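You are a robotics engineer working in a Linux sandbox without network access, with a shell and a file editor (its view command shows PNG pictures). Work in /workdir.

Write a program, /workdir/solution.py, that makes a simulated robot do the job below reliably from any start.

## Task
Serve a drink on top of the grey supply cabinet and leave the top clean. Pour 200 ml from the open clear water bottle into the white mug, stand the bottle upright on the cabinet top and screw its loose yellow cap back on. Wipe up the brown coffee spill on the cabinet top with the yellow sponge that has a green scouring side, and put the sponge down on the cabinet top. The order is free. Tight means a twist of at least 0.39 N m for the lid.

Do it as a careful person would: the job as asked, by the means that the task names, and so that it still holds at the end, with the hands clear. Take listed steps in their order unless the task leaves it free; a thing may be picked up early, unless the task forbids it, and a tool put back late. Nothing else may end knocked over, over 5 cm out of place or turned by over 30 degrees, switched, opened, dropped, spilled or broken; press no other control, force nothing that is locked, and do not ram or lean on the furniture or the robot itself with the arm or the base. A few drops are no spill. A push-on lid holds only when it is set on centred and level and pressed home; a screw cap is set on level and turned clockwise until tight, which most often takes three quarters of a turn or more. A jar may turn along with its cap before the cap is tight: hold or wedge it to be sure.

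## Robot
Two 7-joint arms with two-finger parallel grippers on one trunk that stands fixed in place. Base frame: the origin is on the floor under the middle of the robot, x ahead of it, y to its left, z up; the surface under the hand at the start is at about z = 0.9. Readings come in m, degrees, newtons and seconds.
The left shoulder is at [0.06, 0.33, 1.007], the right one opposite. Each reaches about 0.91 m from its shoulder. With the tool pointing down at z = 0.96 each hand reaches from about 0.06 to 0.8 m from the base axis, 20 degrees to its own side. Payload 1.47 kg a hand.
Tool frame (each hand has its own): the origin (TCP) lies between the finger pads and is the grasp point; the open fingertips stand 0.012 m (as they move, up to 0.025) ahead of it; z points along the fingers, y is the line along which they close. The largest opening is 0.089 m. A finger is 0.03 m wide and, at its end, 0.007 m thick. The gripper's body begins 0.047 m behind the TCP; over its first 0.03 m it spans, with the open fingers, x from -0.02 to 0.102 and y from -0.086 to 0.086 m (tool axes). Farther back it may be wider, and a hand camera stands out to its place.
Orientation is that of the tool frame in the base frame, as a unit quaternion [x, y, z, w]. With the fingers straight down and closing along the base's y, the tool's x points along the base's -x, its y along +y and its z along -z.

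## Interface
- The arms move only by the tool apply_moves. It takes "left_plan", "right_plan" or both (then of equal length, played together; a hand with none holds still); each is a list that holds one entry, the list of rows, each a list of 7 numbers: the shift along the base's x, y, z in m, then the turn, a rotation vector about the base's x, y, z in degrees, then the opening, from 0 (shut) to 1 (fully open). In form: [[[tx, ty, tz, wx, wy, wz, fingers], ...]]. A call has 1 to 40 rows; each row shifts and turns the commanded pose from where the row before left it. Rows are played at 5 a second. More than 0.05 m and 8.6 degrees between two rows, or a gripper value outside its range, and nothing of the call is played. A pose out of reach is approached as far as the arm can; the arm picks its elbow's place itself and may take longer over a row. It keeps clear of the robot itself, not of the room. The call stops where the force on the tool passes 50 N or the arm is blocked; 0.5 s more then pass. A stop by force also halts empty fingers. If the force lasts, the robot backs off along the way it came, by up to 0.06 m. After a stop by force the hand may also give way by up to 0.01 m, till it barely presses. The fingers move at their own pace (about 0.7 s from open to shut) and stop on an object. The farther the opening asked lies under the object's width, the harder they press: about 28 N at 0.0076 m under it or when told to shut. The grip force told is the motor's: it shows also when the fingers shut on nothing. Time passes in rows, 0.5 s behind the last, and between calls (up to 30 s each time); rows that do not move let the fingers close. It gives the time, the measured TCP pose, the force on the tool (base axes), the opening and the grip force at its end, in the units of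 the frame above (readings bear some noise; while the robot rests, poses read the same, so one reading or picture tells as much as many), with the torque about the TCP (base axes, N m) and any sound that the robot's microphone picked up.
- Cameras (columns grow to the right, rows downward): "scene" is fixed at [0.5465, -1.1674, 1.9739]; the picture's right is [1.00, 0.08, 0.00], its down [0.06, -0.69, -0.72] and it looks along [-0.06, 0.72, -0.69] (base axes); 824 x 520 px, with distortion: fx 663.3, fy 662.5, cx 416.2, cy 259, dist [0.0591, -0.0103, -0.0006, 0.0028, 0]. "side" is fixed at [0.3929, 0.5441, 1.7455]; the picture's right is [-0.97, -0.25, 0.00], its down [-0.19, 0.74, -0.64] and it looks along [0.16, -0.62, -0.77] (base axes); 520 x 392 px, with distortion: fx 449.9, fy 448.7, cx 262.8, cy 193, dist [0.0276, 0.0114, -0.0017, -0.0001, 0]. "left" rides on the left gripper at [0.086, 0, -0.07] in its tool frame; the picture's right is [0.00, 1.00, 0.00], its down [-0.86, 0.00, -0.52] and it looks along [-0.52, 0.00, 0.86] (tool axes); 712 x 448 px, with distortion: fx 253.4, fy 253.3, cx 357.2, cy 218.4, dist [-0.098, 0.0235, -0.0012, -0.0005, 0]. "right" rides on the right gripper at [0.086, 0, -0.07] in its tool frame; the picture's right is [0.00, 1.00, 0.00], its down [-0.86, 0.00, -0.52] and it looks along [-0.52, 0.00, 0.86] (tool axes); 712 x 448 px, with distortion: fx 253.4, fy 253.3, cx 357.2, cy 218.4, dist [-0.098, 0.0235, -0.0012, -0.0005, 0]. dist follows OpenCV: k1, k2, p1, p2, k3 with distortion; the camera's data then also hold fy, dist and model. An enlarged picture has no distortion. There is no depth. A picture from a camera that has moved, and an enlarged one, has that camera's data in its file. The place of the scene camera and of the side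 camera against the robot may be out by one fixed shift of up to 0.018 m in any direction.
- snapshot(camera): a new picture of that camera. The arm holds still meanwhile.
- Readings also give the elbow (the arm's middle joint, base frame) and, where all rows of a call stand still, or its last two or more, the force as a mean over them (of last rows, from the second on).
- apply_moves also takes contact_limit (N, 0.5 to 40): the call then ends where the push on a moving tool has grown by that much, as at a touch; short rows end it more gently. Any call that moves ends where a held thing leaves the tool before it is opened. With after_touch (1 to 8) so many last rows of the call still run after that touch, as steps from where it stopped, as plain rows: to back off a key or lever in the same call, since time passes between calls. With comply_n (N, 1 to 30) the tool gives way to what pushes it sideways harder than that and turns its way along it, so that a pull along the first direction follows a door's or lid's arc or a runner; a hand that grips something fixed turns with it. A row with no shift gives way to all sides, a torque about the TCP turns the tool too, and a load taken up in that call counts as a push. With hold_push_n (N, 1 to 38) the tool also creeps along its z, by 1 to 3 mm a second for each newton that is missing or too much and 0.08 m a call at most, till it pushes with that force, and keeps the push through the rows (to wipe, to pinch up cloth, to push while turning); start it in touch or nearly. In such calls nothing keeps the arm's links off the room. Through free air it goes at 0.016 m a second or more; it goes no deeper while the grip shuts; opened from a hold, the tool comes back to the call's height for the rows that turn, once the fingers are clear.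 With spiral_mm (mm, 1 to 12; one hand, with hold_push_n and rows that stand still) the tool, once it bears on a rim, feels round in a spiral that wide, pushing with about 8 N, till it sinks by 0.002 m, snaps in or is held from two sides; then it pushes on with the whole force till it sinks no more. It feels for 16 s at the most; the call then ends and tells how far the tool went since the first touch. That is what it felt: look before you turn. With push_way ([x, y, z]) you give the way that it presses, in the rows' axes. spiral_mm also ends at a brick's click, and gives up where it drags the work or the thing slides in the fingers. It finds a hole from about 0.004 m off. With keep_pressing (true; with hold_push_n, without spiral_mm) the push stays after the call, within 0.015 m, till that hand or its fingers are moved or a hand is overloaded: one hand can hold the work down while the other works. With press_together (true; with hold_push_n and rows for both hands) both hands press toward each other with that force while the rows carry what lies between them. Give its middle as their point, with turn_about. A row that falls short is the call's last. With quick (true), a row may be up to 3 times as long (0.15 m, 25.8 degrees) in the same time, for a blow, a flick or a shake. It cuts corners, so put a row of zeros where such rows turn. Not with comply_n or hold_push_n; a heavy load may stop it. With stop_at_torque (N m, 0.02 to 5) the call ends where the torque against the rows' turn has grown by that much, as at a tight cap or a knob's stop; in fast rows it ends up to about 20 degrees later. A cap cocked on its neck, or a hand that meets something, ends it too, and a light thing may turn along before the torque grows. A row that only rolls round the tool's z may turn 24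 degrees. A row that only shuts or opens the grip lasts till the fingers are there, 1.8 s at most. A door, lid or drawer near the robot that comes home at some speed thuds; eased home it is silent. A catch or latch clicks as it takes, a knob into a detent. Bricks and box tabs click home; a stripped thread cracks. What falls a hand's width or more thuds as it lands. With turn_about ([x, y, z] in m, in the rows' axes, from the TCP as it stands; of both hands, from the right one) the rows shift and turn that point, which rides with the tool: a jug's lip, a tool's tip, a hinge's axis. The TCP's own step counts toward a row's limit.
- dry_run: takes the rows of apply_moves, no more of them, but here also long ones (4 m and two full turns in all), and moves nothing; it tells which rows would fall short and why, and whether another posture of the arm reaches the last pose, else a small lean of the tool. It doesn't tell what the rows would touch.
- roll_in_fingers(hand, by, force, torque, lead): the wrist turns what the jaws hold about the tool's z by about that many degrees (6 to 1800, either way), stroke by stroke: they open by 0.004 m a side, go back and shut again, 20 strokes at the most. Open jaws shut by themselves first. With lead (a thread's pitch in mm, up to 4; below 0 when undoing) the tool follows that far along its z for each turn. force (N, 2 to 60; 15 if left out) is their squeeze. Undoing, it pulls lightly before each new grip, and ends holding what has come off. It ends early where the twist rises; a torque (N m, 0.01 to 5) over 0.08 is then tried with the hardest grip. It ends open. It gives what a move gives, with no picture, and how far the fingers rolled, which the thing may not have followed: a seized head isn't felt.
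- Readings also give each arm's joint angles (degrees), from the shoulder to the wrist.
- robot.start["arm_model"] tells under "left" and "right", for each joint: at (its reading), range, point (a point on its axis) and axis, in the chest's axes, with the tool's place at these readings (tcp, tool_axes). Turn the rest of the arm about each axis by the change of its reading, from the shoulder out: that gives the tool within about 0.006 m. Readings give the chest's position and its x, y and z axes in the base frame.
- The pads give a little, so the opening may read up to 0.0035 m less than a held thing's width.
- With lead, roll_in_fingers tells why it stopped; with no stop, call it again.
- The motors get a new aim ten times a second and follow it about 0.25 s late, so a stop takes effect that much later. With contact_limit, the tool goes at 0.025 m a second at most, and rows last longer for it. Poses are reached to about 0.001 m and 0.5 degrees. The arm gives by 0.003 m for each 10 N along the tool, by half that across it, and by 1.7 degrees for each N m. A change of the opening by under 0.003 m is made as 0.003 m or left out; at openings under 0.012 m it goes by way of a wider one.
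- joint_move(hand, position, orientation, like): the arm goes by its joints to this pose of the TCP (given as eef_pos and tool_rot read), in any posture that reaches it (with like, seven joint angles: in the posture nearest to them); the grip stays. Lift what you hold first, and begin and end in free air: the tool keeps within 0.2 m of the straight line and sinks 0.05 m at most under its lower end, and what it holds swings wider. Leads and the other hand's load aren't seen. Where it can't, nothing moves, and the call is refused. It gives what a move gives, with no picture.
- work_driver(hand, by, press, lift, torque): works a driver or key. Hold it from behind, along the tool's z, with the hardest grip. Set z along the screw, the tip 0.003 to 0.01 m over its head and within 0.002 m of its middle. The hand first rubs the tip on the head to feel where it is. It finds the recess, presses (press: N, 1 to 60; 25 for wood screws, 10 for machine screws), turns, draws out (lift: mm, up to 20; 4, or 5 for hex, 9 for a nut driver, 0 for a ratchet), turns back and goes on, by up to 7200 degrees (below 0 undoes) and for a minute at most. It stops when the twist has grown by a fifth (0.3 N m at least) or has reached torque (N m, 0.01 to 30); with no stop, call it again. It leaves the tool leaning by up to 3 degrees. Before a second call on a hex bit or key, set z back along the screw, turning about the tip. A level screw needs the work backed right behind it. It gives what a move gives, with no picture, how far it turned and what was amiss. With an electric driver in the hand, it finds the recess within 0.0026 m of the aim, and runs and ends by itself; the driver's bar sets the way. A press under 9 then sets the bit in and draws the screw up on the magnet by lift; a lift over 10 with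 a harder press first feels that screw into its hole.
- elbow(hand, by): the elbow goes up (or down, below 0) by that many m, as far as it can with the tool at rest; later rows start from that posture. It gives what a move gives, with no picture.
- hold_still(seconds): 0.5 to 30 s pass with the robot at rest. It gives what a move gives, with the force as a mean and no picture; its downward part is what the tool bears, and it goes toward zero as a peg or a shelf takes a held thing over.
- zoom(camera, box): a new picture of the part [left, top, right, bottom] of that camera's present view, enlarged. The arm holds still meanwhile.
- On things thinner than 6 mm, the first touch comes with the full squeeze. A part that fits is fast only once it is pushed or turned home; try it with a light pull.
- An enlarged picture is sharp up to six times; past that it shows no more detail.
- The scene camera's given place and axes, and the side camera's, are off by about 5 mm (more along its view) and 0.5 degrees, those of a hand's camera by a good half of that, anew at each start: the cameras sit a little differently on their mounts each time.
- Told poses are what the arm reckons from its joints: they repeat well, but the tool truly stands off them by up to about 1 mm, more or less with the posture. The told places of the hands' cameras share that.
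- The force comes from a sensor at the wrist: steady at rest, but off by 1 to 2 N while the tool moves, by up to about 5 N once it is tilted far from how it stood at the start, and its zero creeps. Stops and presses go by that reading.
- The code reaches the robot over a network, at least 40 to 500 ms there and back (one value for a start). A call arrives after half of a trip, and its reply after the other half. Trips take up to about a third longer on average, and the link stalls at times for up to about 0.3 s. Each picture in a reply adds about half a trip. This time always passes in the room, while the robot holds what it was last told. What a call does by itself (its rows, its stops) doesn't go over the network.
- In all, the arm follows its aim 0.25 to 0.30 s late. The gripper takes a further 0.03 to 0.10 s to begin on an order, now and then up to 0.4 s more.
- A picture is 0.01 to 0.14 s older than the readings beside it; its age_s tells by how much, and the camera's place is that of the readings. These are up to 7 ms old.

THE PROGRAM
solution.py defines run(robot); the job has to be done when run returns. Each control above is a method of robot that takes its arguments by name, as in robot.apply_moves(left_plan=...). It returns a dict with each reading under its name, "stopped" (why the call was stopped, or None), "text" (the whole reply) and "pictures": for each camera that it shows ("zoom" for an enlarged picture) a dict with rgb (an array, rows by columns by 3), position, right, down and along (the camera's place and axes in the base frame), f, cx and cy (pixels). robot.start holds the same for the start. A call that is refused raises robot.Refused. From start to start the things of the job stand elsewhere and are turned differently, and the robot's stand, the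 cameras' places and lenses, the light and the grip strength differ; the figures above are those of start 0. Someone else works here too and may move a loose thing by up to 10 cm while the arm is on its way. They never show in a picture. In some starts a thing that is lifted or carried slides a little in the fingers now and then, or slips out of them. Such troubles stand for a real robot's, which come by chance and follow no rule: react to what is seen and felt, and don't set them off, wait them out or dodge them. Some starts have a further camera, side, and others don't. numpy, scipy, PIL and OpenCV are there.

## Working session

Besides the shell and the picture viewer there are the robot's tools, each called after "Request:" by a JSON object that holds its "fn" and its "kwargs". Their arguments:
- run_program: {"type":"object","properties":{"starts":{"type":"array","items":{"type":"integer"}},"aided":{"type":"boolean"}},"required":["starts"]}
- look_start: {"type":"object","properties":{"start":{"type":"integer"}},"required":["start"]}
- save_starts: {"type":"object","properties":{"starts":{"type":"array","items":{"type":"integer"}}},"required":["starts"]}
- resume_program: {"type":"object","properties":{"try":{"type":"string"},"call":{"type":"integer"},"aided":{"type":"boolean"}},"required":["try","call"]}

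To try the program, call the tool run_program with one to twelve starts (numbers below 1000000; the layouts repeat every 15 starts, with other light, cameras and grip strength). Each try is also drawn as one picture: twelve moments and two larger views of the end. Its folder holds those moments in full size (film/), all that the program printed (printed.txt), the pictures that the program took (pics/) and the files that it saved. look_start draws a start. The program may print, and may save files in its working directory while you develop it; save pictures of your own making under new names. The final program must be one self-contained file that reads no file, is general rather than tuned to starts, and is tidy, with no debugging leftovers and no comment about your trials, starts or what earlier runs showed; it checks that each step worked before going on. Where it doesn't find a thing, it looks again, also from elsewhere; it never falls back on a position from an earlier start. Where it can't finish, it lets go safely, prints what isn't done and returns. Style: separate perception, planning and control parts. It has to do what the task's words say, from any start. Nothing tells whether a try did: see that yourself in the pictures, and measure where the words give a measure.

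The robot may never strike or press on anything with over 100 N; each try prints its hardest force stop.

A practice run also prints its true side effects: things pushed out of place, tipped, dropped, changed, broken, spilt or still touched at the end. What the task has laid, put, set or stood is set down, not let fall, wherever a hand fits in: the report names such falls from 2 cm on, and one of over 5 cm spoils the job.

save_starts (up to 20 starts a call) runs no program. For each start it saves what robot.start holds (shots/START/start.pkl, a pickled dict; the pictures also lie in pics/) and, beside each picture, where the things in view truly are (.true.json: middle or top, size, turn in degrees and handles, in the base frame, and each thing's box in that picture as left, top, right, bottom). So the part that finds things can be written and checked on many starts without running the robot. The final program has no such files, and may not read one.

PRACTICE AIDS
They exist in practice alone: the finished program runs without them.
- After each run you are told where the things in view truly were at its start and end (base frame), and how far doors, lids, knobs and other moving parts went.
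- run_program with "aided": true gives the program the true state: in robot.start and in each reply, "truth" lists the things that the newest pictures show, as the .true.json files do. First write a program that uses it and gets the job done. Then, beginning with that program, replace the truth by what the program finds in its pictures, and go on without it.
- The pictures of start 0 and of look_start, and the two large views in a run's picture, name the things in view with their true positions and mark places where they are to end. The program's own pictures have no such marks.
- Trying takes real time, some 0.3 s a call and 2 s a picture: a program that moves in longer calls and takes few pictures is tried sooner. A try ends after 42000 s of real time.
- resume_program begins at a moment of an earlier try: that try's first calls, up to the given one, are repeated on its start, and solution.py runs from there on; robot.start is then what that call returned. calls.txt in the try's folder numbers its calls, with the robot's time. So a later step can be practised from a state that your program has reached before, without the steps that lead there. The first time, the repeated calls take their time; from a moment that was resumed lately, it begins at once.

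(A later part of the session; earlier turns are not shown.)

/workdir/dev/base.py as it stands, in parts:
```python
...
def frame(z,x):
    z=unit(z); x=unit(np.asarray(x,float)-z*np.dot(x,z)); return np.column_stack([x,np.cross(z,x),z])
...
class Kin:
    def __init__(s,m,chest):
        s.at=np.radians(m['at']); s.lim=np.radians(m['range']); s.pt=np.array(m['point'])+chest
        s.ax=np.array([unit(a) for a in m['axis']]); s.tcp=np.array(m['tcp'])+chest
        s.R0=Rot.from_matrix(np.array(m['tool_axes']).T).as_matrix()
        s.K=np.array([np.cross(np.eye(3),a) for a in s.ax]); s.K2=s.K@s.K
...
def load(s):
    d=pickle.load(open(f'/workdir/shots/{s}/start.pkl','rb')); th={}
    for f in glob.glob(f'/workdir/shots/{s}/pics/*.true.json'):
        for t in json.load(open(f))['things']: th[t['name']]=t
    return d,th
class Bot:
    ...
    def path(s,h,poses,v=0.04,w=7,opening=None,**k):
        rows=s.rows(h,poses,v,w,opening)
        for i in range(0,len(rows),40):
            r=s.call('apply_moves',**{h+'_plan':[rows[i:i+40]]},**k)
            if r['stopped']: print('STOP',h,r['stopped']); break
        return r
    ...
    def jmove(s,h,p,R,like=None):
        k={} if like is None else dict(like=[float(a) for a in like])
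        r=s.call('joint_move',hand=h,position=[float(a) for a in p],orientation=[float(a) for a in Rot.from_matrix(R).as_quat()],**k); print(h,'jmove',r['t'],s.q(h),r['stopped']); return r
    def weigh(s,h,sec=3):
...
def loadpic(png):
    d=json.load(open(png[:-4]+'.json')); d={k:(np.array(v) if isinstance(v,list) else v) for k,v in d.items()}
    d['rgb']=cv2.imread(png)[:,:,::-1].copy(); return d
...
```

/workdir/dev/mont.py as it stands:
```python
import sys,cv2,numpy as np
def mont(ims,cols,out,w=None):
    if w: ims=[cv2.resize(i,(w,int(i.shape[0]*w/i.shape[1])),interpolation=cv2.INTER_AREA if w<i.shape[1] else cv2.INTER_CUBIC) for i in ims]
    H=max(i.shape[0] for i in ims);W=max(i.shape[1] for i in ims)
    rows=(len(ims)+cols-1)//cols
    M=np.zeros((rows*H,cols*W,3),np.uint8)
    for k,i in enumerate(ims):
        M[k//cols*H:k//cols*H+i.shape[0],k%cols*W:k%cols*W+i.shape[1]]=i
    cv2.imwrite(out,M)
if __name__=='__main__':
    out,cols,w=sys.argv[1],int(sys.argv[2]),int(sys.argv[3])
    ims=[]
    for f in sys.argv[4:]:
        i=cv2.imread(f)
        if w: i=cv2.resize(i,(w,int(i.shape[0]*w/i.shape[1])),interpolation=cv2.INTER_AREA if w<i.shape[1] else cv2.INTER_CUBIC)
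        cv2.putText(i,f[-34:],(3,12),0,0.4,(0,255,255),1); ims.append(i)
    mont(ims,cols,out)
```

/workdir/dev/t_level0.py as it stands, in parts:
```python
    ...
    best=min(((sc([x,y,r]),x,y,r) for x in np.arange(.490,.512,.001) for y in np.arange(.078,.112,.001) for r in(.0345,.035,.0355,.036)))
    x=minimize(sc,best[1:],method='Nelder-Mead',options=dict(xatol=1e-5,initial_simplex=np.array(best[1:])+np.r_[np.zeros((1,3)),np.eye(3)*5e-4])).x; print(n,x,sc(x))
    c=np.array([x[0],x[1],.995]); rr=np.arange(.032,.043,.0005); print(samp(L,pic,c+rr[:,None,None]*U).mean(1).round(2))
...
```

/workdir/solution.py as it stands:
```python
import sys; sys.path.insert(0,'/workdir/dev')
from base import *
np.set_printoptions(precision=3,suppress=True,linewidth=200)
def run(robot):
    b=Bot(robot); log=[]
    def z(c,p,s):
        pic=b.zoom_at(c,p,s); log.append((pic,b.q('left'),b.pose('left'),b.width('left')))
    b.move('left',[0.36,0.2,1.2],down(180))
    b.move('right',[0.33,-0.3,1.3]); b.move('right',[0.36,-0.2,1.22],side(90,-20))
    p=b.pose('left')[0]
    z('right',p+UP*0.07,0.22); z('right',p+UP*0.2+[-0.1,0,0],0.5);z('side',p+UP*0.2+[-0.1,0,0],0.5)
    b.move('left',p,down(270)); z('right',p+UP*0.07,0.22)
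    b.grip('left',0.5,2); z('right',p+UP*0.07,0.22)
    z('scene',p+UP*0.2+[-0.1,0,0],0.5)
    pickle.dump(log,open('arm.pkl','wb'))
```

View /workdir/view/a.png

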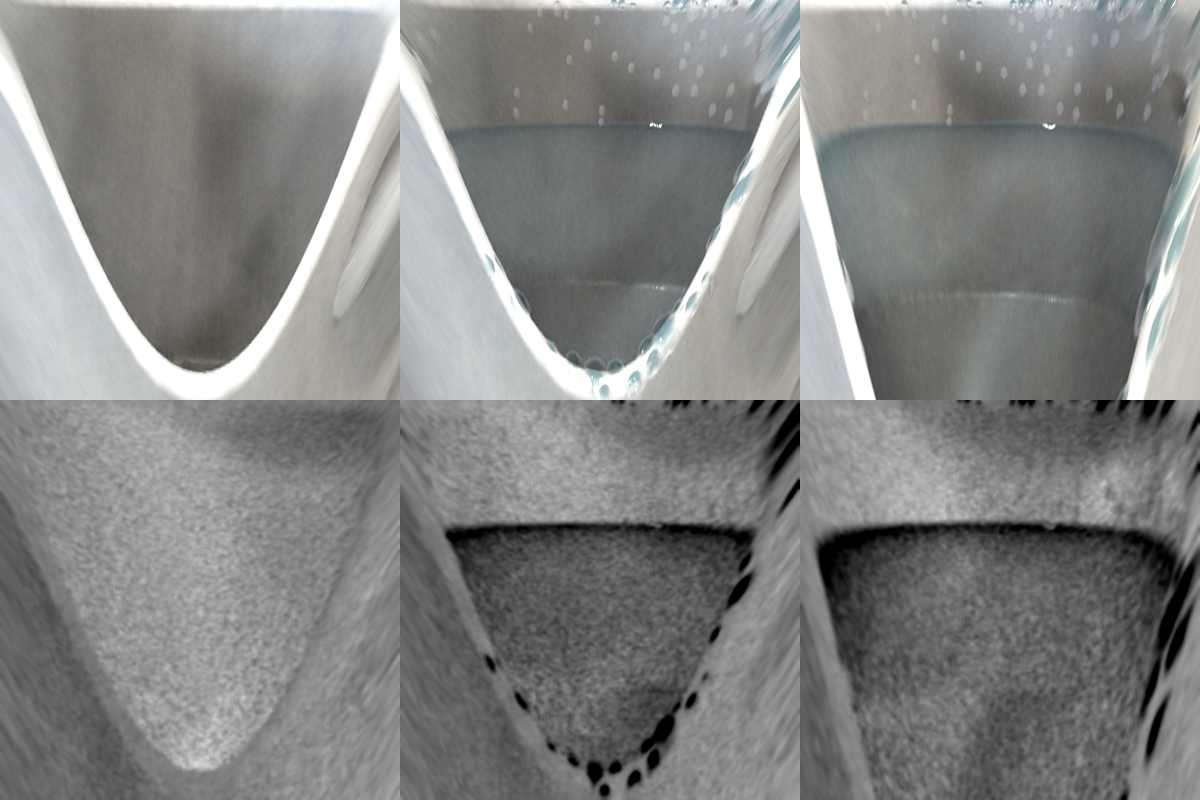

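```bash
cd /workdir
mkdir -p dev/src; cat > dev/src/a_models.py <<'E'
"""Serve a drink: wipe up the coffee, pour 200 ml into the mug, stand the bottle down and screw its cap on.

The parts are models (robot and things), perception, planning, control and the job itself.
Lengths are in metres, angles in degrees and volumes in millilitres. A pose is a 4 x 4 matrix in the base
frame; most functions take whole arrays of poses.
"""
import itertools
from dataclasses import dataclass, field

import cv2
import numpy as np
from scipy import ndimage, optimize
from scipy.spatial import cKDTree
from scipy.spatial.transform import Rotation

# ======================================================================================================
# Models
# ======================================================================================================

X, Y, Z = np.eye(3)
HANDS = ("left", "right")
OTHER = {"left": "right", "right": "left"}

TOP = 0.9
CABINET_SIZE = np.array([0.44, 0.74])
SERVING = 200.0
CAP_TORQUE = 0.39

OPEN = 0.0887
CAMERA_PLACE = np.array([0.086, 0.0, -0.07])
CAMERA_TILT = 31.1

MUG_HEIGHT, MUG_OUTER, MUG_INNER, MUG_FLOOR = 0.095, 0.039, 0.035, 0.007
MUG_HANDLE = np.array([[0.050, 0, 0.079], [0.058, 0, 0.079], [0.066, 0, 0.074], [0.071, 0, 0.063]])
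BOTTLE_HEIGHT, BOTTLE_RADIUS, BOTTLE_MOUTH, BOTTLE_GRAMS = 0.213, 0.032, 0.0125, 20.0
BOTTLE_PROFILE = ([0.0, 0.133, 0.187, 0.213], [0.032, 0.032, 0.0135, 0.0135])
CAP_HEIGHT, CAP_RADIUS, CAP_PITCH_MM = 0.013, 0.016, 2.7
SPONGE_SIZE = np.array([0.09, 0.06, 0.032])

# The yellow cylinders by which bottle and cap are measured: radius, lower and upper height.
BANDS = {"bottle": (0.0157, 0.197, 0.202), "cap": (CAP_RADIUS, 0.0, CAP_HEIGHT)}

# Each thing as upright rounded boxes: middle along its own x, half length, half width, rounding, foot, top.
SOLIDS = {
    "mug": [(0, 0, 0, MUG_OUTER, 0, MUG_HEIGHT), (0.055, 0.015, 0, 0.007, 0.015, 0.086)],
    "bottle": [(0, 0, 0, 0.032, 0, 0.15), (0, 0, 0, 0.026, 0.15, 0.175), (0, 0, 0, 0.018, 0.175, 0.217)],
    "cap": [(0, 0, 0, CAP_RADIUS, 0, CAP_HEIGHT)],
    "sponge": [(0, 0.041, 0.026, 0.004, 0, 0.032)],
    "sprayer": [(0, 0.028, 0.003, 0.028, 0, 0.17), (0, 0, 0, 0.03, 0.17, 0.2), (0.007, 0.038, 0, 0.017, 0.195, 0.275)],
}

# The things that are carried, as spheres (x, y, z, radius) in their own frame.
SPHERES = {
    "bottle": np.array(
        [(0, 0, z, 0.033) for z in np.linspace(0.033, 0.133, 7)]
        + [(0.022 * np.cos(a), 0.022 * np.sin(a), 0.01, 0.01) for a in np.radians(np.arange(0, 360, 45))]
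        + [(0, 0, 0.148, 0.027), (0, 0, 0.162, 0.022), (0, 0, 0.176, 0.018), (0, 0, 0.194, 0.0165), (0, 0, 0.203, 0.014)]),
    "cap": np.array([(0.01 * np.cos(a), 0.01 * np.sin(a), 0.0065, 0.0065) for a in np.radians(np.arange(0, 360, 60))]),
    "sponge": np.array(list(itertools.product(np.linspace(-0.036, 0.036, 5), (-0.021, 0, 0.021), (0.01, 0.022), [0.01]))),
}


class Trouble(Exception):
    """A step did not work as it should."""


def vectors(x, y, z):
    return np.stack(np.broadcast_arrays(x, y, z), -1).astype(float)


def heading(angle):
    return vectors(np.cos(np.radians(angle)), np.sin(np.radians(angle)), 0)


def bearing(vector):
    return np.degrees(np.arctan2(vector[..., 1], vector[..., 0]))


def length(vector):
    return np.sqrt(np.sum(np.square(vector), -1))


def combinations(*values):
    """Every combination of the values, as one flat array for each of them."""
    return [grid.ravel() for grid in np.meshgrid(*values, indexing="ij")]


def shift(vector):
    vector = np.asarray(vector, float)
    pose = np.tile(np.eye(4), vector.shape[:-1] + (1, 1))
    pose[..., :3, 3] = vector
    return pose


def turn(axis, angle):
    vector = np.radians(angle)[..., None] * np.asarray(axis, float)
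    pose = shift(np.zeros(vector.shape))
    pose[..., :3, :3] = Rotation.from_rotvec(vector.reshape(-1, 3)).as_matrix().reshape(vector.shape + (3,))
    return pose


def origin(pose):
    return pose[..., :3, 3]


def inverse(pose):
    return np.linalg.inv(pose)


def raised(pose, height):
    return shift(vectors(0, 0, height)) @ pose


def transform(pose, points):
    return points @ np.swapaxes(pose[..., :3, :3], -1, -2) + pose[..., None, :3, 3]


def rotation_between(start, goal):
    """The rotation vector, in degrees about the base's axes, that takes one pose's axes to the other's."""
    change = goal[..., :3, :3] @ np.swapaxes(start[..., :3, :3], -1, -2)
    return Rotation.from_matrix(change.reshape(-1, 3, 3)).as_rotvec(degrees=True).reshape(change.shape[:-1])


def between(start, goal, shares):
    """Poses at these shares of the straight way from start to goal."""
    shares = np.asarray(shares, float)[:, None]
    poses = turn(rotation_between(start, goal)[..., None, :] * shares, 1.0) @ start[..., None, :, :]
    poses[..., :3, 3] = origin(start)[..., None, :] + (origin(goal) - origin(start))[..., None, :] * shares
    return poses


def chain(poses, steps):
    """The way through a list of poses, with so many steps for each leg."""
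    poses = np.broadcast_arrays(*poses)
    shares = np.arange(1, steps + 1) / steps
    legs = [between(start, goal, shares) for start, goal in zip(poses, poses[1:])]
    return np.concatenate([poses[0][..., None, :, :]] + legs, -3)


def standing(x, y, yaw=0.0):
    """The pose of a thing that stands on the cabinet top; a thing's origin is the middle of its foot."""
    return shift(vectors(x, y, TOP)) @ turn(Z, yaw)


def hand_pose(position, azimuth, pitch=90.0):
    """At pitch 0 the fingers point to the azimuth, camera on top; at 90 they point down, camera to the azimuth."""
    level = np.array([[0, 0, 1, 0], [0, -1, 0, 0], [1, 0, 0, 0], [0, 0, 0, 1]], float)
    return shift(position) @ turn(Z, azimuth) @ turn(Y, pitch) @ level


def circle(radius, count=48):
    return radius * heading(np.arange(count) * 360 / count)


def placed(pose, spheres):
    centres = transform(pose, spheres[:, :3])
    return np.concatenate([centres, np.broadcast_to(spheres[:, 3:], centres.shape[:-1] + (1,))], -1)


def fingertips(width):
    """How far the fingertips stand ahead of the TCP; they swing forward as the jaws close."""
    return np.sqrt(0.0547 ** 2 - (0.035 - (OPEN - width) / 2) ** 2) - 0.03


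def hand_spheres(width):
    """The gripper with its camera and the wrist's last link, as spheres in the tool frame."""
    half, tip = width / 2, fingertips(width)
    root, link = complex(0.035, -0.091), complex(half - 0.009, tip + 0.03)
    pivot, knuckle = root + link, root + link * complex(0.051, 0.018) / complex(0.0355, 0.042)
    heel = complex(half + 0.0115, tip - 0.047)
    linkage = np.r_[np.linspace(heel, pivot, 3), np.linspace(pivot, knuckle, 3)[1:], np.linspace(knuckle, root, 4)[1:3]]
    side = [(x, half + 0.007, tip - 0.0075 - back, 0.0075) for x in (-0.008, 0.008) for back in np.linspace(0, 0.04, 5)]
    side += [(0, point.real, point.imag, 0.008) for point in linkage]
    side += [(0, point.real, point.imag, 0.012) for point in (heel - 0.3 * link, heel - 0.6 * link)]
    side += [(x, y, -0.065, 0.018) for x in (-0.007, 0.007) for y in (0.011, 0.033)]
    side += [(0, 0.023, -0.092, 0.029), (0, 0.016, -0.12, 0.033), (0, 0.01, -0.148, 0.038)]
    middle = [(-0.043, 0, -0.096, 0.018), (-0.043, 0, -0.114, 0.018), (0, 0, -0.178, 0.056)]
    middle += [(0, 0, z, 0.043) for z in (-0.22, -0.25, -0.28)]
    middle += [(0.05, 0, -0.118, 0.011), (0.07, 0, -0.104, 0.011), (0.092, 0, -0.085, 0.019)]
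    return np.array(side + [(x, -y, z, r) for x, y, z, r in side] + middle)


class Arm:
    """The kinematics of one arm. Joint angles are in radians here."""

    LIMIT_MARGIN = np.radians(7)

    def __init__(self, model, chest):
        self.zero, self.limits = np.radians(model["at"]), np.radians(model["range"])
        self.points, axes = np.array(model["point"]) + chest, np.array(model["axis"])
        self.axes = axes / length(axes)[:, None]
        self.crosses = np.array([np.cross(np.eye(3), axis) for axis in self.axes])
        self.tool = shift(np.array(model["tcp"]) + chest)
        self.tool[:3, :3] = Rotation.from_matrix(np.array(model["tool_axes"]).T).as_matrix()
        self.shoulder = self.points[0]

    def forward(self, angles):
        """The tool poses, and a point on each joint's axis with that axis."""
        change = (angles - self.zero)[..., None, None]
        turns = np.eye(3) + np.sin(change) * self.crosses + (1 - np.cos(change)) * (self.crosses @ self.crosses)
        pose, points, axes = shift(np.zeros((len(angles), 3))), [], []
        for joint in range(7):
            points.append(pose[:, :3, :3] @ self.points[joint] + origin(pose))
            axes.append(pose[:, :3, :3] @ self.axes[joint])
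            pose[:, :3, :3] = pose[:, :3, :3] @ turns[:, joint]
            pose[:, :3, 3] = points[-1] - pose[:, :3, :3] @ self.points[joint]
        return pose @ self.tool, np.stack(points, 1), np.stack(axes, 1)

    def solve(self, goals, angles, rounds=8):
        """Joint angles near the given ones for these tool poses, and whether they get there."""
        low, high = self.limits[:, 0] + self.LIMIT_MARGIN, self.limits[:, 1] - self.LIMIT_MARGIN
        low[3] = np.radians(28)
        angles, todo = np.array(angles), np.arange(len(goals))
        for _ in range(rounds):
            pose, points, axes = self.forward(angles[todo])
            error = np.c_[origin(goals[todo]) - origin(pose), 0.3 * np.radians(rotation_between(pose, goals[todo]))]
            short = length(error) > 0.001
            todo = todo[short]
            if not len(todo):
                break
            rates = np.concatenate([np.cross(axes, origin(pose)[:, None] - points), 0.3 * axes], 2)[short]
            step = rates @ np.linalg.solve(np.swapaxes(rates, 1, 2) @ rates + 1e-4 * np.eye(6), error[short, :, None])
            step = step[..., 0] * np.minimum(1, 0.4 / (np.abs(step).max(1) + 1e-9))
            angles[todo] = np.clip(angles[todo] + step, low, high)
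        return angles, ~np.isin(np.arange(len(goals)), todo)

    def follow(self, ways, angles):
        """Joint angles along each way of tool poses, and whether the arm keeps to it."""
        angles = np.array(np.broadcast_to(angles, (len(ways), 7)))
        postures, alive = [], np.ones(len(ways), bool)
        for step in range(ways.shape[1]):
            if alive.any():
                angles[alive], alive[alive.copy()] = self.solve(ways[alive, step], angles[alive])
            postures.append(angles.copy())
        return np.stack(postures, 1), alive

    def spheres(self, angles):
        """Wrist, forearm and elbow as spheres in the base frame."""
        _, points, axes = self.forward(angles)
        elbow, wrist = points[:, 3], points[:, 5]
        inward = axes[:, 4] * np.sign(np.sum(axes[:, 4] * (elbow - wrist), 1))[:, None]
        bulge, waist = wrist + 0.075 * axes[:, 5], wrist + 0.17 * inward
        centres = [wrist - 0.015 * axes[:, 5], wrist + 0.03 * axes[:, 5], bulge]
        centres += list(np.linspace(bulge, waist, 4)[1:]) + list(np.linspace(waist, elbow, 4)[1:])
        centres += list(np.linspace(elbow, points[:, 1], 4)[1:3])
        radii = np.r_[[0.048] * 8, [0.06] * 3]
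        return np.concatenate([np.stack(centres, 1), np.tile(radii[:, None], (len(angles), 1, 1))], 2)


class Water:
    """How much water the bottle keeps at a tilt, from the shape of its inside."""

    def __init__(self):
        x, z = combinations(np.arange(-0.0315, 0.032, 0.0005), np.arange(0.002, BOTTLE_HEIGHT, 0.0005))
        inner = np.interp(z, *BOTTLE_PROFILE) - 0.001
        cells = 2 * np.sqrt(np.maximum(inner ** 2 - x ** 2, 0)) * 0.0005 ** 2 * 1e6
        self.tilts = np.arange(0.0, 112.0)
        self.kept = np.array([cells[(z - BOTTLE_HEIGHT) * np.cos(a) < (x - BOTTLE_MOUTH) * np.sin(a)].sum()
                              for a in np.radians(self.tilts)])

    def kept_at(self, tilt):
        return float(np.interp(tilt, self.tilts, self.kept))

    def tilt_for(self, kept):
        return float(np.interp(-kept, -self.kept, self.tilts))


@dataclass
class Scene:
    """What is known of the cabinet top: its corners, the poses of the things on it and its covered patches."""
    low: np.ndarray
    high: np.ndarray
    things: dict = field(default_factory=dict)
    cloth: np.ndarray = field(default_factory=lambda: np.zeros((0, 3)))
    spill: np.ndarray = field(default_factory=lambda: np.zeros((0, 3)))


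E
cat > dev/src/b_perception.py <<'E'
# ======================================================================================================
# Perception
# ======================================================================================================

def ramp(values, zero, one):
    return np.clip((values - zero) / (one - zero), 0, 1)


def mean_seen(values, axis=0):
    """The mean of the values that are not NaN, and NaN where there is none."""
    values = np.asarray(values)
    count = np.isfinite(values).sum(axis)
    return np.where(count > 0, np.nansum(values, axis) / np.maximum(count, 1), np.nan)


def white_balance(rgb):
    """The gains that make a picture's commonest tint, that of the grey surfaces, neutral."""
    pixels = cv2.blur(rgb.astype(np.float32), (5, 5))[::4, ::4].reshape(-1, 3)
    pixels = pixels[(pixels.min(1) > 0.5 * np.median(pixels)) & (pixels.max(1) < 245)]
    tints, tint = np.log(pixels / pixels[:, 1:2]), np.zeros(3)
    for window in (0.25, 0.15, 0.08, 0.05):
        near = length(tints - tint) < window
        if near.any():
            tint = np.median(tints[near], 0)
    return np.exp(-tint).astype(np.float32)


class View:
    """A picture with its camera's geometry, its colour layers and the spheres that stand in its way."""

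    DEPTH_MAP = (128, 80)

    def __init__(self, picture, gains, blockers):
        self.place = np.array(picture["position"], float)
        self.axes = np.array([picture[name] for name in ("right", "down", "along")], float)
        self.focal = np.array([picture["f"], picture.get("fy", picture["f"])], float)
        self.centre = np.array([picture["cx"], picture["cy"]], float)
        self.lens = np.array(picture.get("dist", np.zeros(5)), float)
        self.size = np.array(picture["rgb"].shape[1::-1])
        self.span = 1.25 * np.maximum(self.centre, self.size - self.centre) / self.focal
        self.free = self.free_depths(blockers)
        self.layers = self.colour_layers(picture["rgb"].astype(np.float32) * gains)

    @staticmethod
    def colour_layers(rgb):
        light = np.log(rgb.sum(2) + 9)
        red, green, blue = np.moveaxis(cv2.GaussianBlur(rgb, (0, 0), 0.6), 2, 0)
        total = red + green + blue + 9
        warm, amber = (red - green) / total, (green - blue) / total
        hue = warm / np.maximum(amber, 0.02)
        return {
            "light": light, "warm": warm, "tan": warm + amber,
            "yellow": ramp(amber, 0.07, 0.17) * ramp(hue, 0.85, 0.65) * ramp(hue, -0.15, 0.05),
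            "brown": ramp(warm + amber, 0.1, 0.2) * ramp(hue, 0.55, 0.75),
            "green": ramp(warm, -0.04, -0.11) * ramp(amber, 0.04, 0.09),
            "teal": ramp(warm, -0.07, -0.15) * ramp(np.abs(amber), 0.07, 0.04),
            "blue": ramp(amber, -0.03, -0.065) * ramp(warm, -0.015, -0.04),
        }

    def free_depths(self, blockers):
        """A coarse map of how far each line of sight runs before it meets a blocker."""
        spans = [np.linspace(-span, span, count) for span, count in zip(self.span, self.DEPTH_MAP)]
        rays = vectors(*np.meshgrid(*spans), 1)
        centres = (blockers[:, :3] - self.place) @ self.axes.T
        ahead = (centres[:, 2] > 0) & (length(centres) > blockers[:, 3] + 0.01)
        centres, radii = centres[ahead], blockers[ahead, 3] + 0.003
        along = (rays / length(rays)[..., None]) @ centres.T
        hit = (along > 0) & (length(centres) ** 2 - along ** 2 < radii ** 2)
        return np.where(hit, along, np.inf).min(-1, initial=np.inf)

    def slopes(self, points):
        local = (points - self.place) @ self.axes.T
        return np.clip(local[..., :2] / np.maximum(local[..., 2:], 1e-6), -self.span, self.span), length(local)

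    def distort(self, slopes):
        k1, k2, p1, p2, k3 = self.lens
        u, v = slopes[..., 0], slopes[..., 1]
        r2 = u * u + v * v
        gain = 1 + r2 * (k1 + r2 * (k2 + r2 * k3)) + 2 * (p1 * v + p2 * u)
        return np.stack([u * gain + p2 * r2, v * gain + p1 * r2], -1) * self.focal + self.centre

    def project(self, points):
        return self.distort(self.slopes(points)[0])

    def scale_at(self, point):
        """Pixels a metre at that point."""
        return self.focal[0] / max((point - self.place) @ self.axes[2], 0.01)

    def sample(self, layer, points):
        """A layer's values at these points of the room, NaN where the picture does not show them."""
        slopes, distance = self.slopes(points)
        pixels = self.distort(slopes)
        cells = np.rint((slopes / self.span + 1) / 2 * (np.array(self.DEPTH_MAP) - 1)).astype(int)
        seen = np.all((pixels >= 0) & (pixels <= self.size - 1), -1) & (distance < self.free[cells[..., 1], cells[..., 0]])
        values = np.full(seen.shape, np.nan, np.float32)
        values[seen] = ndimage.map_coordinates(self.layers[layer], pixels[seen].T[::-1], order=1)
        return values


class Grid:
    """A level grid onto which pictures are projected, so that things at its height show in their true size."""

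    def __init__(self, low, high, step=0.002):
        self.step = step
        self.x, self.y = np.meshgrid(np.arange(low[0], high[0], step), np.arange(low[1], high[1], step), indexing="ij")

    def points(self, height=0.0):
        return vectors(self.x, self.y, TOP + height)

    def maps(self, views, layer, height):
        points = self.points(height)
        return [view.sample(layer, points) for view in views]

    def ring_mean(self, values, inner, outer):
        """The mean over a ring around each cell, NaN where much of the ring is not seen."""
        reach = int(outer / self.step) + 1
        radius = self.step * np.hypot(*np.mgrid[-reach:reach + 1, -reach:reach + 1])
        kernel = ((radius >= inner) & (radius <= outer)).astype(np.float32)
        total, seen = (cv2.filter2D(image, -1, kernel / kernel.sum(), borderType=cv2.BORDER_CONSTANT)
                       for image in (np.nan_to_num(values), np.isfinite(values).astype(np.float32)))
        return np.where(seen > 0.6, total / np.maximum(seen, 0.6), np.nan)

    def best_place(self, scores, least):
        """The place on which the views' scores agree, or None. Each view may be out by a few millimetres."""
        reach = 2 * int(0.004 / self.step) + 1
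        known = [np.nan_to_num(score, nan=-1) for score in scores]
        widened = [np.where(np.isnan(score), np.nan, ndimage.maximum_filter(filled, reach))
                   for score, filled in zip(scores, known)]
        count = np.isfinite(widened).sum(0)
        agreed = np.nansum(widened, 0) / (count + 0.25)
        row, column = np.unravel_index(np.argmax(agreed), agreed.shape)
        if agreed[row, column] < least:
            return None
        near = np.hypot(self.x - self.x[row, column], self.y - self.y[row, column]) < 0.009
        places, weights = [], []
        for score in (filled[near] for filled in known if filled[near].max() > least):
            weight = np.maximum(score - 0.8 * score.max(), 0)
            places.append(np.average([self.x[near], self.y[near]], 1, weight))
            weights.append(score.max() ** 2)
        return np.average(places, 0, weights)

    def patches(self, mask, least_area):
        """The connected patches of a mask as points on the top, largest first."""
        labels, count = ndimage.label(mask)
        sizes = np.bincount(labels.ravel(), minlength=count + 1)[1:]
        points = self.points()
        return [points[labels == index + 1] for index in np.argsort(-sizes) if sizes[index] * self.step ** 2 >= least_area]


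def evidence(views, layer, points):
    return mean_seen([view.sample(layer, points) for view in views])


def find_cabinet(views):
    """The near right and far left corners of the cabinet top, from its edges in the pictures."""
    grid = Grid((0.15, -0.8), (0.95, 0.5))
    maps = np.array(grid.maps(views, "light", 0.0))
    low = []
    for axis, (size, places) in enumerate(zip(CABINET_SIZE, (grid.x[:, 0], grid.y[0]))):
        steps = np.roll(maps, -2, axis + 1) - np.roll(maps, 2, axis + 1)
        edges = np.moveaxis(np.nan_to_num(mean_seen(np.minimum(np.abs(steps), 0.5))), axis, 0)
        stretch = round(CABINET_SIZE[1 - axis] / grid.step)
        along = ndimage.uniform_filter1d(edges, stretch, 1, mode="constant").max(1)
        apart = round(size / grid.step)
        low.append(places[np.argmax(ndimage.gaussian_filter1d(along[:-apart] + along[apart:], 1))])
    return np.array(low), np.array(low) + CABINET_SIZE


def find_cap(views, grid):
    scores = [grid.ring_mean(yellow, 0, 0.012) - 2.5 * grid.ring_mean(yellow, 0.028, 0.033)
              for yellow in grid.maps(views, "yellow", CAP_HEIGHT / 2)]
    place = grid.best_place(scores, 0.5)
    return None if place is None else standing(*place)


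def find_bottle(views, grid):
    """The clear bottle shows best by the yellow ring on its neck."""
    scores = [grid.ring_mean(yellow, 0.012, 0.018) - 1.5 * grid.ring_mean(yellow, 0.025, 0.031)
              - 0.7 * grid.ring_mean(yellow, 0, 0.005) for yellow in grid.maps(views, "yellow", np.mean(BANDS["bottle"][1:]))]
    place = grid.best_place(scores, 0.17)
    return None if place is None else standing(*place)


def rim_scores(grid, light):
    """How much each cell looks like the middle of the mug's bright rim."""
    def moved(offset):
        return ndimage.shift(light, -np.rint(offset[:2] / grid.step), order=0, cval=np.nan)

    total, count = np.zeros(light.shape), np.zeros(light.shape)
    for way in circle(1.0, 32):
        inside, rim, outside = (moved(radius * way) for radius in (0.031, 0.037, 0.043))
        ridge = np.clip((rim - inside) / 0.15, -1, 1) + 0.5 * np.clip((rim - outside) / 0.15, -1, 1)
        total, count = total + np.nan_to_num(ridge), count + np.isfinite(ridge)
    return np.where(count >= 22, total / 1.5 / np.maximum(count, 22), np.nan)


def find_mug(views, grid):
    """The mug by its rim; its x axis points to the handle."""
    place = grid.best_place([rim_scores(grid, light) for light in grid.maps(views, "light", MUG_HEIGHT)], 0.42)
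    if place is None:
        return None
    poses = standing(*place, np.arange(0, 360, 4))
    bar, left, right = (np.array([view.sample("light", transform(poses, MUG_HANDLE + aside * Y)) for view in views])
                        for aside in (0, 0.012, -0.012))
    ridges = np.clip(np.minimum(bar - left, bar - right), -0.05, 0.25)
    scores = ndimage.gaussian_filter1d(np.nan_to_num(mean_seen(mean_seen(ridges), 1)), 1.5, mode="wrap")
    return poses[np.argmax(scores)]


def find_sponge(views, grid):
    """The sponge by its green side; its x axis runs along its length."""
    green = mean_seen(grid.maps(views, "green", SPONGE_SIZE[2] - 0.003))
    for patch in grid.patches(ndimage.binary_opening(green > 0.5, iterations=2), 0.003):
        middle, sides, angle = cv2.minAreaRect(patch[:, :2].astype(np.float32))
        if np.abs(np.sort(sides)[::-1] - SPONGE_SIZE[:2]).max() < 0.012:
            return standing(*middle, angle + 90 * (sides[1] > sides[0]))
    return None


def find_sprayer(views, grid):
    """The spray bottle by its teal label and collar; its x axis points to the nozzle."""
    label, collar = ([grid.ring_mean(teal, 0, radius) for teal in grid.maps(views, "teal", height)]
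                     for radius, height in ((0.02, 0.04), (0.011, 0.217)))
    place = grid.best_place([np.sqrt(np.maximum(a, 0) * np.maximum(b, 0)) for a, b in zip(label, collar)], 0.3)
    if place is None:
        return None
    poses = standing(*place, np.arange(0, 360, 5))
    teal = np.array([[0.05, 0, 0.26], [0.04, 0, 0.22], [0.038, 0, 0.04], [-0.038, 0, 0.04]])
    scores = np.nan_to_num(evidence(views, "teal", transform(poses, teal)), nan=0.3).sum(1)
    return poses[np.argmax(ndimage.gaussian_filter1d(scores, 2, mode="wrap"))]


FINDERS = {"mug": find_mug, "bottle": find_bottle, "cap": find_cap, "sponge": find_sponge, "sprayer": find_sprayer}


def find_patch(views, grid, layer, least_area):
    """The points of the top that a flat thing of that colour covers."""
    mask = ndimage.binary_opening(mean_seen(grid.maps(views, layer, 0.0)) > 0.6)
    return np.concatenate(grid.patches(mask, least_area) + [np.zeros((0, 3))])


def measure_band(view, name, guess, slack, depth=False):
    """The pose of the cap or the bottle from the outline of its yellow band, or None.

    The guess may be out by the slack. It is corrected in its own level plane, and with depth also in height.
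    """
    radius, foot, top = BANDS[name]
    outline = transform(guess, np.r_[circle(radius) + foot * Z, circle(radius) + top * Z])
    scale, yellow = view.scale_at(outline.mean(0)), view.layers["yellow"]
    pixels = view.project(outline)
    shape = np.zeros(yellow.shape, np.uint8)
    cv2.fillConvexPoly(shape, cv2.convexHull(np.rint(pixels).astype(np.int32)), 1)
    if not shape.any():
        return None
    inward, outward = ndimage.distance_transform_edt(shape) / scale, ndimage.distance_transform_edt(1 - shape) / scale
    border, halo = (inward > 0) & (inward < 0.003), (outward > 0.002) & (outward < 0.005)
    window = ndimage.find_objects((outward < 0.005).astype(int))[0]
    pattern = (border / border.sum() - halo / max(halo.sum(), 1))[window].astype(np.float32)
    reach = int(slack * scale) + 1
    around = np.pad(yellow, reach)[tuple(slice(part.start, part.stop + 2 * reach) for part in window)]
    _, match, _, corner = cv2.minMaxLoc(cv2.matchTemplate(around, pattern, cv2.TM_CCORR))
    offset = np.array(corner) - reach
    gate = ndimage.shift(outward < 0.004, offset[::-1], order=0)
    found = np.argwhere(ndimage.binary_opening(yellow > 0.5) & gate)[:, ::-1]
    if match < 0.25 or len(found) < 20:
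        return None
    ways = circle(1.0, 32)[:, :2].T
    extents = (found @ ways).max(0) + 0.5
    free = guess[:3, :3].T[:3 if depth else 2]

    def misfit(change):
        return ((view.project(outline + change[1:] @ free) @ ways).max(0) - extents) / scale + change[0]

    change = np.zeros(len(free) + 1)
    for _ in range(2):
        seen = np.isfinite(view.sample("yellow", outline + change[1:] @ free))[np.argmax(pixels @ ways, 0)]
        if seen.mean() < 0.55:
            return None
        change = optimize.least_squares(lambda c: np.r_[misfit(c)[seen], (10 if depth else 1) * c[0]], change,
                                        loss="soft_l1", f_scale=0.0003, x_scale=0.001, diff_step=None).x
    if np.median(np.abs(misfit(change)[seen])) > 0.0008 or abs(change[0]) > 0.0025:
        return None
    return shift(change[1:] @ free) @ guess


def measure_mug(view, guess):
    """The foot of the mug as this close view shows it, from the inner edge of its rim, or None."""
    grid = Grid(origin(guess) - 0.065, origin(guess) + 0.065, 0.001)
    place = grid.best_place([rim_scores(grid, grid.maps([view], "light", MUG_HEIGHT)[0])], 0.4)
    if place is None:
        return None
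    edge = np.array([circle(MUG_INNER + aside, 120) + MUG_HEIGHT * Z for aside in (0.0007, -0.0007)])

    def blur(foot):
        rim, wall = view.sample("light", foot + edge)
        return -np.nan_to_num(mean_seen(np.clip(rim - wall, -0.1, 0.25)))

    start = vectors(*place, TOP)
    options = {"initial_simplex": start + 0.001 * np.r_[np.zeros((1, 3)), np.eye(3)], "xatol": 5e-5, "fatol": 1e-4}
    return optimize.minimize(blur, start, method="Nelder-Mead", options=options).x


def measure_serving(view, foot):
    """The millilitres in the mug, from the line where the water's tint begins on its far wall, or None."""
    step = 0.00025
    heights = np.arange(MUG_FLOOR + 0.005, MUG_HEIGHT - 0.003, step)
    wall = MUG_INNER * heading(bearing(foot - view.place) + np.arange(-55, 56))
    points = foot + wall + heights[:, None, None] * Z
    sights = view.place - points
    mouth = points + sights * ((foot[2] + MUG_HEIGHT - points[..., 2:]) / sights[..., 2:])
    inside = (length((mouth - foot)[..., :2]) < MUG_INNER - 0.0015) | (heights[:, None] > MUG_HEIGHT - 0.015)
    warm = np.where(inside, view.sample("warm", points), np.nan)
    bands = np.mean([np.roll(warm, offset, 0) for offset in range(-4, 5)], 0)
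    steps = np.clip(bands[10:] - bands[:-10], -0.02, 0.04)[4:-4]
    strength = np.where(np.isfinite(steps).sum(1) >= 25, mean_seen(steps, 1), 0)
    if strength.max() < 0.007:
        return None
    level = heights[9:-9][np.argmax(strength)]
    return float(np.pi * MUG_INNER ** 2 * (level - MUG_FLOOR) * 1e6)


E
cat > dev/build.py <<'E'
import glob,sys
src=''.join(open(f).read() for f in sorted(glob.glob('/workdir/dev/src/*.py'))).rstrip()+'\n'
open('/workdir/dev/prog.py','w').write(src)
if len(sys.argv)>1:
    extra=''.join('\n\n'+open(f).read() for f in sys.argv[1:] if f!='final')
    open('/workdir/solution.py','w').write(src+extra)
print(len(src.splitlines()),'lines')
E
cat > dev/util.py <<'E'
import sys; sys.path.insert(0,'/workdir/dev')
import numpy as np, cv2, glob, time, pickle
from prog import *
from base import load, loadpic
from mont import mont
np.set_printoptions(precision=4,suppress=True,linewidth=200)
def tool_of(pic):
    r,d,a=(np.array(pic[k]) for k in('right','down','along')); s,c=np.sin(np.radians(31.1)),np.cos(np.radians(31.1))
    T=np.eye(4); T[:3,1]=r; T[:3,0]=-c*d-s*a; T[:3,2]=-s*d+c*a; T[:3,3]=np.array(pic['position'])-T[:3,:3]@CAMERA_PLACE; return T
def mkview(png,width=OPEN,gains=None):
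    pic=loadpic(png); return View(pic,white_balance(pic['rgb']) if gains is None else gains,placed(tool_of(pic),hand_spheres(width)))
def true_things(th):
    o={}
    if 'mug' in th: m=th['mug']; o['mug']=standing(*(np.array(m['centre'])-0.019*heading(m['yaw']))[:2],m['yaw'])
    for a,b in(('bottle','water bottle'),('cap','lid'),('sprayer','spray bottle')):
        if b in th: o[a]=standing(*th[b]['centre'][:2],th[b]['yaw'] if a=='sprayer' else 0)
    if 'sponge' in th:
        c=np.array(th['sponge']['corners']); e=max((c[1]-c[0],c[2]-c[1]),key=lambda e:length(e[:2])); o['sponge']=standing(*th['sponge']['centre'][:2],bearing(e))
    return o
E
cat > dev/t_perc.py <<'E'
from util import *
for s in range(15):
    _,th=load(s); tr=true_things(th); t0=time.time()
    fs=[f for f in sorted(glob.glob(f'data/survey/{s}/*.png')) if 'left' in f or 'right' in f]
    if len(fs)<4: print(s,'missing',len(fs)); 
    V=[mkview(f) for f in fs]
    if not V: continue
    lo,hi=find_cabinet(V); c=np.array(th['supply cabinet top']['centre'][:2]); g=Grid(lo-.03,hi+.03)
    line=f'{s} cab {((lo+hi)/2-c)*1000}'
    for n,f in FINDERS.items():
        p=f(V[-4:],g)
        if p is None: line+=f' {n}:None'; continue
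        if n not in tr: line+=f' {n}:{origin(p)[:2].round(2)}'; continue
        e=(origin(p)-origin(tr[n]))[:2]*1000; line+=f' {n}:{e[0]:.0f},{e[1]:.0f}'
        if n in('mug','sponge','sprayer'): m=180 if n=='sponge' else 360; line+='/%.0f'%((bearing(p[:3,0])-bearing(tr[n][:3,0])+m/2)%m-m/2)
    sp=find_patch(V[-4:],g,'brown',1e-4); cl=find_patch(V[-4:],g,'blue',2e-3)
    print(line,'spill',(sp.mean(0)[:2]-c).round(3),np.ptp(sp,axis=0)[:2].round(3),'cloth',np.ptp(cl,axis=0)[:2].round(2) if len(cl) else None,'%.1fs'%(time.time()-t0))
E
python dev/build.py; python dev/t_perc.py
```

```text
596 linesTraceback (most recent call last):
  File "/workdir/dev/t_perc.py", line 8, in <module>
    lo,hi=find_cabinet(V); c=np.array(th['supply cabinet top']['centre'][:2]); g=Grid(lo-.03,hi+.03)
                                      ~~~~~~~~~~~~~~~~~~~~~~~~^^^^^^^^^^
KeyError: 'centre'
```

```bash
cd /workdir; sed -i "s/th\['supply cabinet top'\]\['centre'\]/th['supply cabinet top']['top']/" dev/t_perc.py; cd /workdir; python dev/t_perc.py
```

```text
0 cab [ -7. -10.] mug:-4,0/-2 bottle:-3,-1 cap:-4,-2 sponge:-3,-0/-0 sprayer:3,7/-180 spill [-0.106  0.178] [0.064 0.086] cloth [0.31 0.31] 1.3s
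1 cab [-153. -250.] mug:None bottle:-193,49 cap:-1,-0 sponge:None sprayer:None spill [-0.092  0.144] [0.044 0.01 ] cloth [0.25 0.31] 1.2s
2 cab [-105.   -2.] mug:-0,-1/-1 bottle:-360,-1 cap:1,-3 sponge:3,-3/-0 sprayer:-5,-2/175 spill [-0.1    0.178] [0.068 0.092] cloth [0.3  0.31] 1.2s
3 cab [-203.    0.] mug:None bottle:0,-2 cap:0,-2 sponge:1,-3/-0 sprayer:None spill [-0.102  0.176] [0.064 0.08 ] cloth [0.2 0.3] 1.2s
4 cab [ 155. -250.] mug:-0,-1/-3 bottle:0,-0 cap:7,-2 sponge:None sprayer:None spill [-0.085  0.143] [0.02 0.01] cloth [0.24 0.31] 1.2s
5 cab [-153.  358.] mug:-2,1/-2 bottle:-4,3 cap:-2,1 sponge:1,-0/-0 sprayer:-9,-1/175 spill [-0.102  0.18 ] [0.068 0.09 ] cloth [0.19 0.03] 1.2s/workdir/dev/t_perc.py:17: RuntimeWarning: Mean of empty slice.
  print(line,'spill',(sp.mean(0)[:2]-c).round(3),np.ptp(sp,axis=0)[:2].round(3),'cloth',np.ptp(cl,axis=0)[:2].round(2) if len(cl) else None,'%.1fs'%(time.time()-t0))
numpy/_core/_methods.py:136: RuntimeWarning: invalid value encountered in divide
  ret = um.true_divide(
Traceback (most recent call last):
  File "/workdir/dev/t_perc.py", line 17, in <module>
    print(line,'spill',(sp.mean(0)[:2]-c).round(3),np.ptp(sp,axis=0)[:2].round(3),'cloth',np.ptp(cl,axis=0)[:2].round(2) if len(cl) else None,'%.1fs'%(time.time()-t0))
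                                                   ~~~~~~^^^^^^^^^^^
ValueError: zero-size array to reduction operation maximum which has no identity
```

```bash
cd /workdir; cat > dev/t2.py <<'E'
from util import *
out=[]
for s in (1,3,4,5,8,11):
    fs=[f for f in sorted(glob.glob(f'data/survey/{s}/*.png')) if 'left' in f or 'right' in f]
    V=[mkview(f) for f in fs]; g=Grid((0.15,-0.8),(0.95,0.5),0.002)
    m=np.nanmedian(np.array(g.maps(V,'light',0.0)),0)
    out.append(cv2.cvtColor(np.clip((np.nan_to_num(m)-3.5)*100,0,255).astype(np.uint8),cv2.COLOR_GRAY2BGR)[::-1,::-1])
mont(out,2,'view/a.png')
E
python dev/t2.py 2>/dev/null
```

```text
(no output)
```

View /workdir/view/a.png

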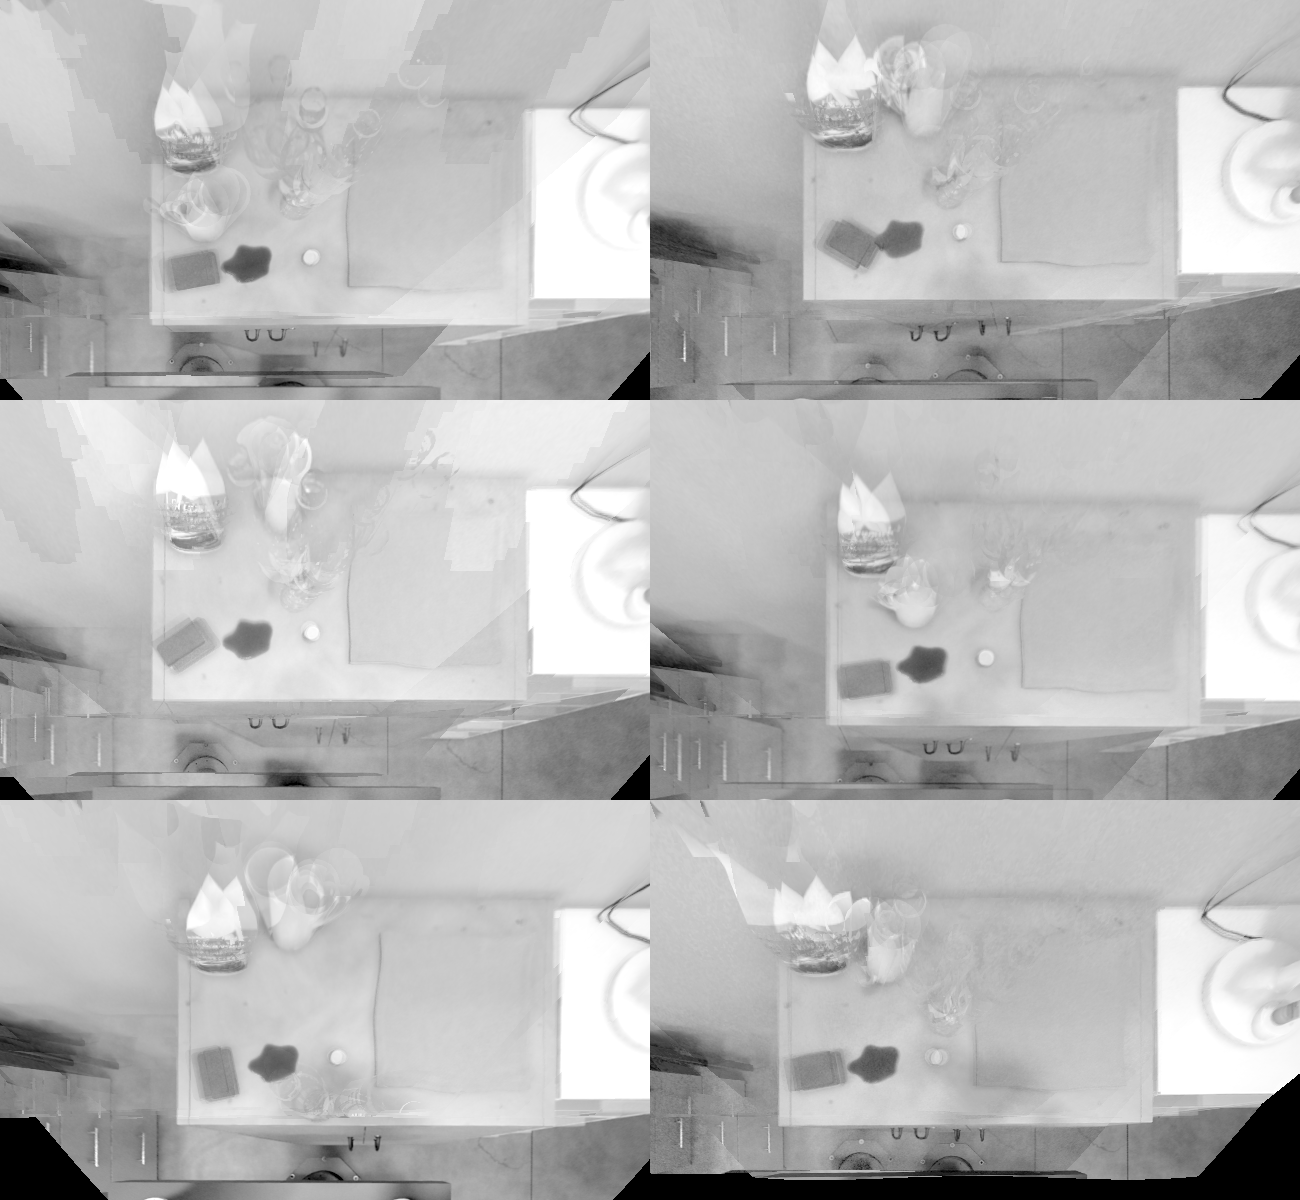

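```bash
cd /workdir; python - <<'E'
import re
p='dev/src/b_perception.py'; s=open(p).read()
a=s.index('def find_cabinet'); b=s.index('def find_cap(')
s=s[:a]+'''def find_cabinet(views):
    """The near right and far left corners of the cabinet top, which is lighter than what lies below it."""
    grid = Grid((0.23, -0.8), (0.95, 0.5))
    maps = np.array(grid.maps(views, "light", 0.0))
    rows, columns = cells = np.rint(CABINET_SIZE / grid.step).astype(int)
    rises = []
    for axis in (0, 1):
        steps = np.clip(np.roll(maps, -2, axis + 1) - np.roll(maps, 2, axis + 1), -0.25, 0.25)
        steps = ndimage.gaussian_filter1d(np.nan_to_num(mean_seen(steps)), 1, axis)
        stretch = cells[1 - axis]
        rises.append(ndimage.uniform_filter1d(steps, stretch, 1 - axis, origin=-(stretch // 2)))
    front, back = rises[0][:-rows, :-columns], rises[0][rows:, :-columns]
    right, left = rises[1][:-rows, :-columns], rises[1][:-rows, columns:]
    scores = front - left + 0.2 * (np.abs(back) + np.abs(right))
    corner = np.unravel_index(np.argmax(scores), scores.shape)
    low = np.array([grid.x[corner], grid.y[corner]])
    return low, low + CABINET_SIZE


'''+s[b:]
open(p,'w').write(s)
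E
python dev/build.py; python dev/t_perc.py
```

```text
600 lines
0 cab [-7.  4.] mug:-4,0/-2 bottle:-3,-1 cap:-4,-2 sponge:-3,-0/-0 sprayer:3,7/-180 spill [-0.106  0.178] [0.064 0.086] cloth [0.31 0.31] 1.2s
1 cab [-5.  6.] mug:-1,4/0 bottle:1,3 cap:-1,-0 sponge:0,2/1 sprayer:-3,-0/-175 spill [-0.102  0.181] [0.07  0.094] cloth [0.31 0.32] 1.2s
2 cab [-3.  0.] mug:-0,-1/-1 bottle:-2,-4 cap:1,-3 sponge:3,-3/-0 sprayer:-5,-2/175 spill [-0.1    0.178] [0.068 0.092] cloth [0.31 0.31] 1.2s
3 cab [-3.  2.] mug:-1,-1/-3 bottle:0,-2 cap:0,-2 sponge:1,-3/-0 sprayer:[0.65 0.1 ] spill [-0.102  0.176] [0.064 0.08 ] cloth [0.31 0.31] 1.2s
4 cab [-5.  4.] mug:-0,-1/-3 bottle:0,-0 cap:-1,-3 sponge:-0,0/-0 sprayer:-5,-0/-180 spill [-0.103  0.18 ] [0.068 0.092] cloth [0.31 0.31] 1.2s
5 cab [-5.  4.] mug:-2,1/-2 bottle:-4,3 cap:-2,1 sponge:1,-0/-0 sprayer:-7,0/175 spill [-0.102  0.18 ] [0.068 0.09 ] cloth [0.31 0.31] 1.2s
6 cab [-3.  6.] mug:2,1/3 bottle:3,2 cap:2,0 sponge:3,2/0 sprayer:-2,2/-175 spill [-0.1    0.182] [0.068 0.092] cloth [0.31 0.31] 1.2s
7 cab [-7.  2.] mug:-3,-4/1 bottle:-2,-4 cap:-2,-5 sponge:-2,-4/-0 sprayer:-7,-2/-180 spill [-0.104  0.176] [0.07  0.092] cloth [0.32 0.32] 1.2s
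8 cab [-5.  4.] mug:3,-4/5 bottle:-2,71 cap:0,-5 sponge:2,-1/0 sprayer:-3,-2/-180 spill [-0.1    0.178] [0.068 0.096] cloth [0.32 0.32] 1.2s
9 cab [-7.  2.] mug:-1,-0/-2 bottle:0,-2 cap:-2,-3 sponge:-0,-1/-0 sprayer:-4,0/-175 spill [-0.103  0.178] [0.066 0.092] cloth [0.31 0.31] 1.2s
10 cab [-5.  4.] mug:-2,1/-4 bottle:-353,89 cap:-1,1 sponge:0,-0/1 sprayer:-3,-2/-180 spill [-0.102  0.18 ] [0.068 0.092] cloth [0.31 0.31] 1.2s
11 cab [-5.  2.] mug:-1,-2/-1 bottle:1,-2 cap:-1,-4 sponge:1,-3/1 sprayer:-4,-1/-170 spill [-0.102  0.178] [0.07  0.092] cloth [0.32 0.31] 1.2s
12 cab [-7.  0.] mug:-2,-2/-2 bottle:2,-4 cap:-1,-2 sponge:-1,-3/-1 sprayer:-7,-2/-180 spill [-0.103  0.178] [0.07  0.092] cloth [0.32 0.31] 1.2s
13 cab [-7.  2.] mug:-5,-3/-2 bottle:-5,-3 cap:-4,-4 sponge:-2,-3/-1 sprayer:-9,-2/175 spill [-0.105  0.177] [0.068 0.09 ] cloth [0.31 0.31] 1.2s
14 cab [-7.  2.] mug:-2,-1/-2 bottle:-4,-4 cap:-3,-3 sponge:-2,-1/0 sprayer:-7,-2/-175 spill [-0.104  0.176] [0.064 0.082] cloth [0.32 0.32] 1.2s
```

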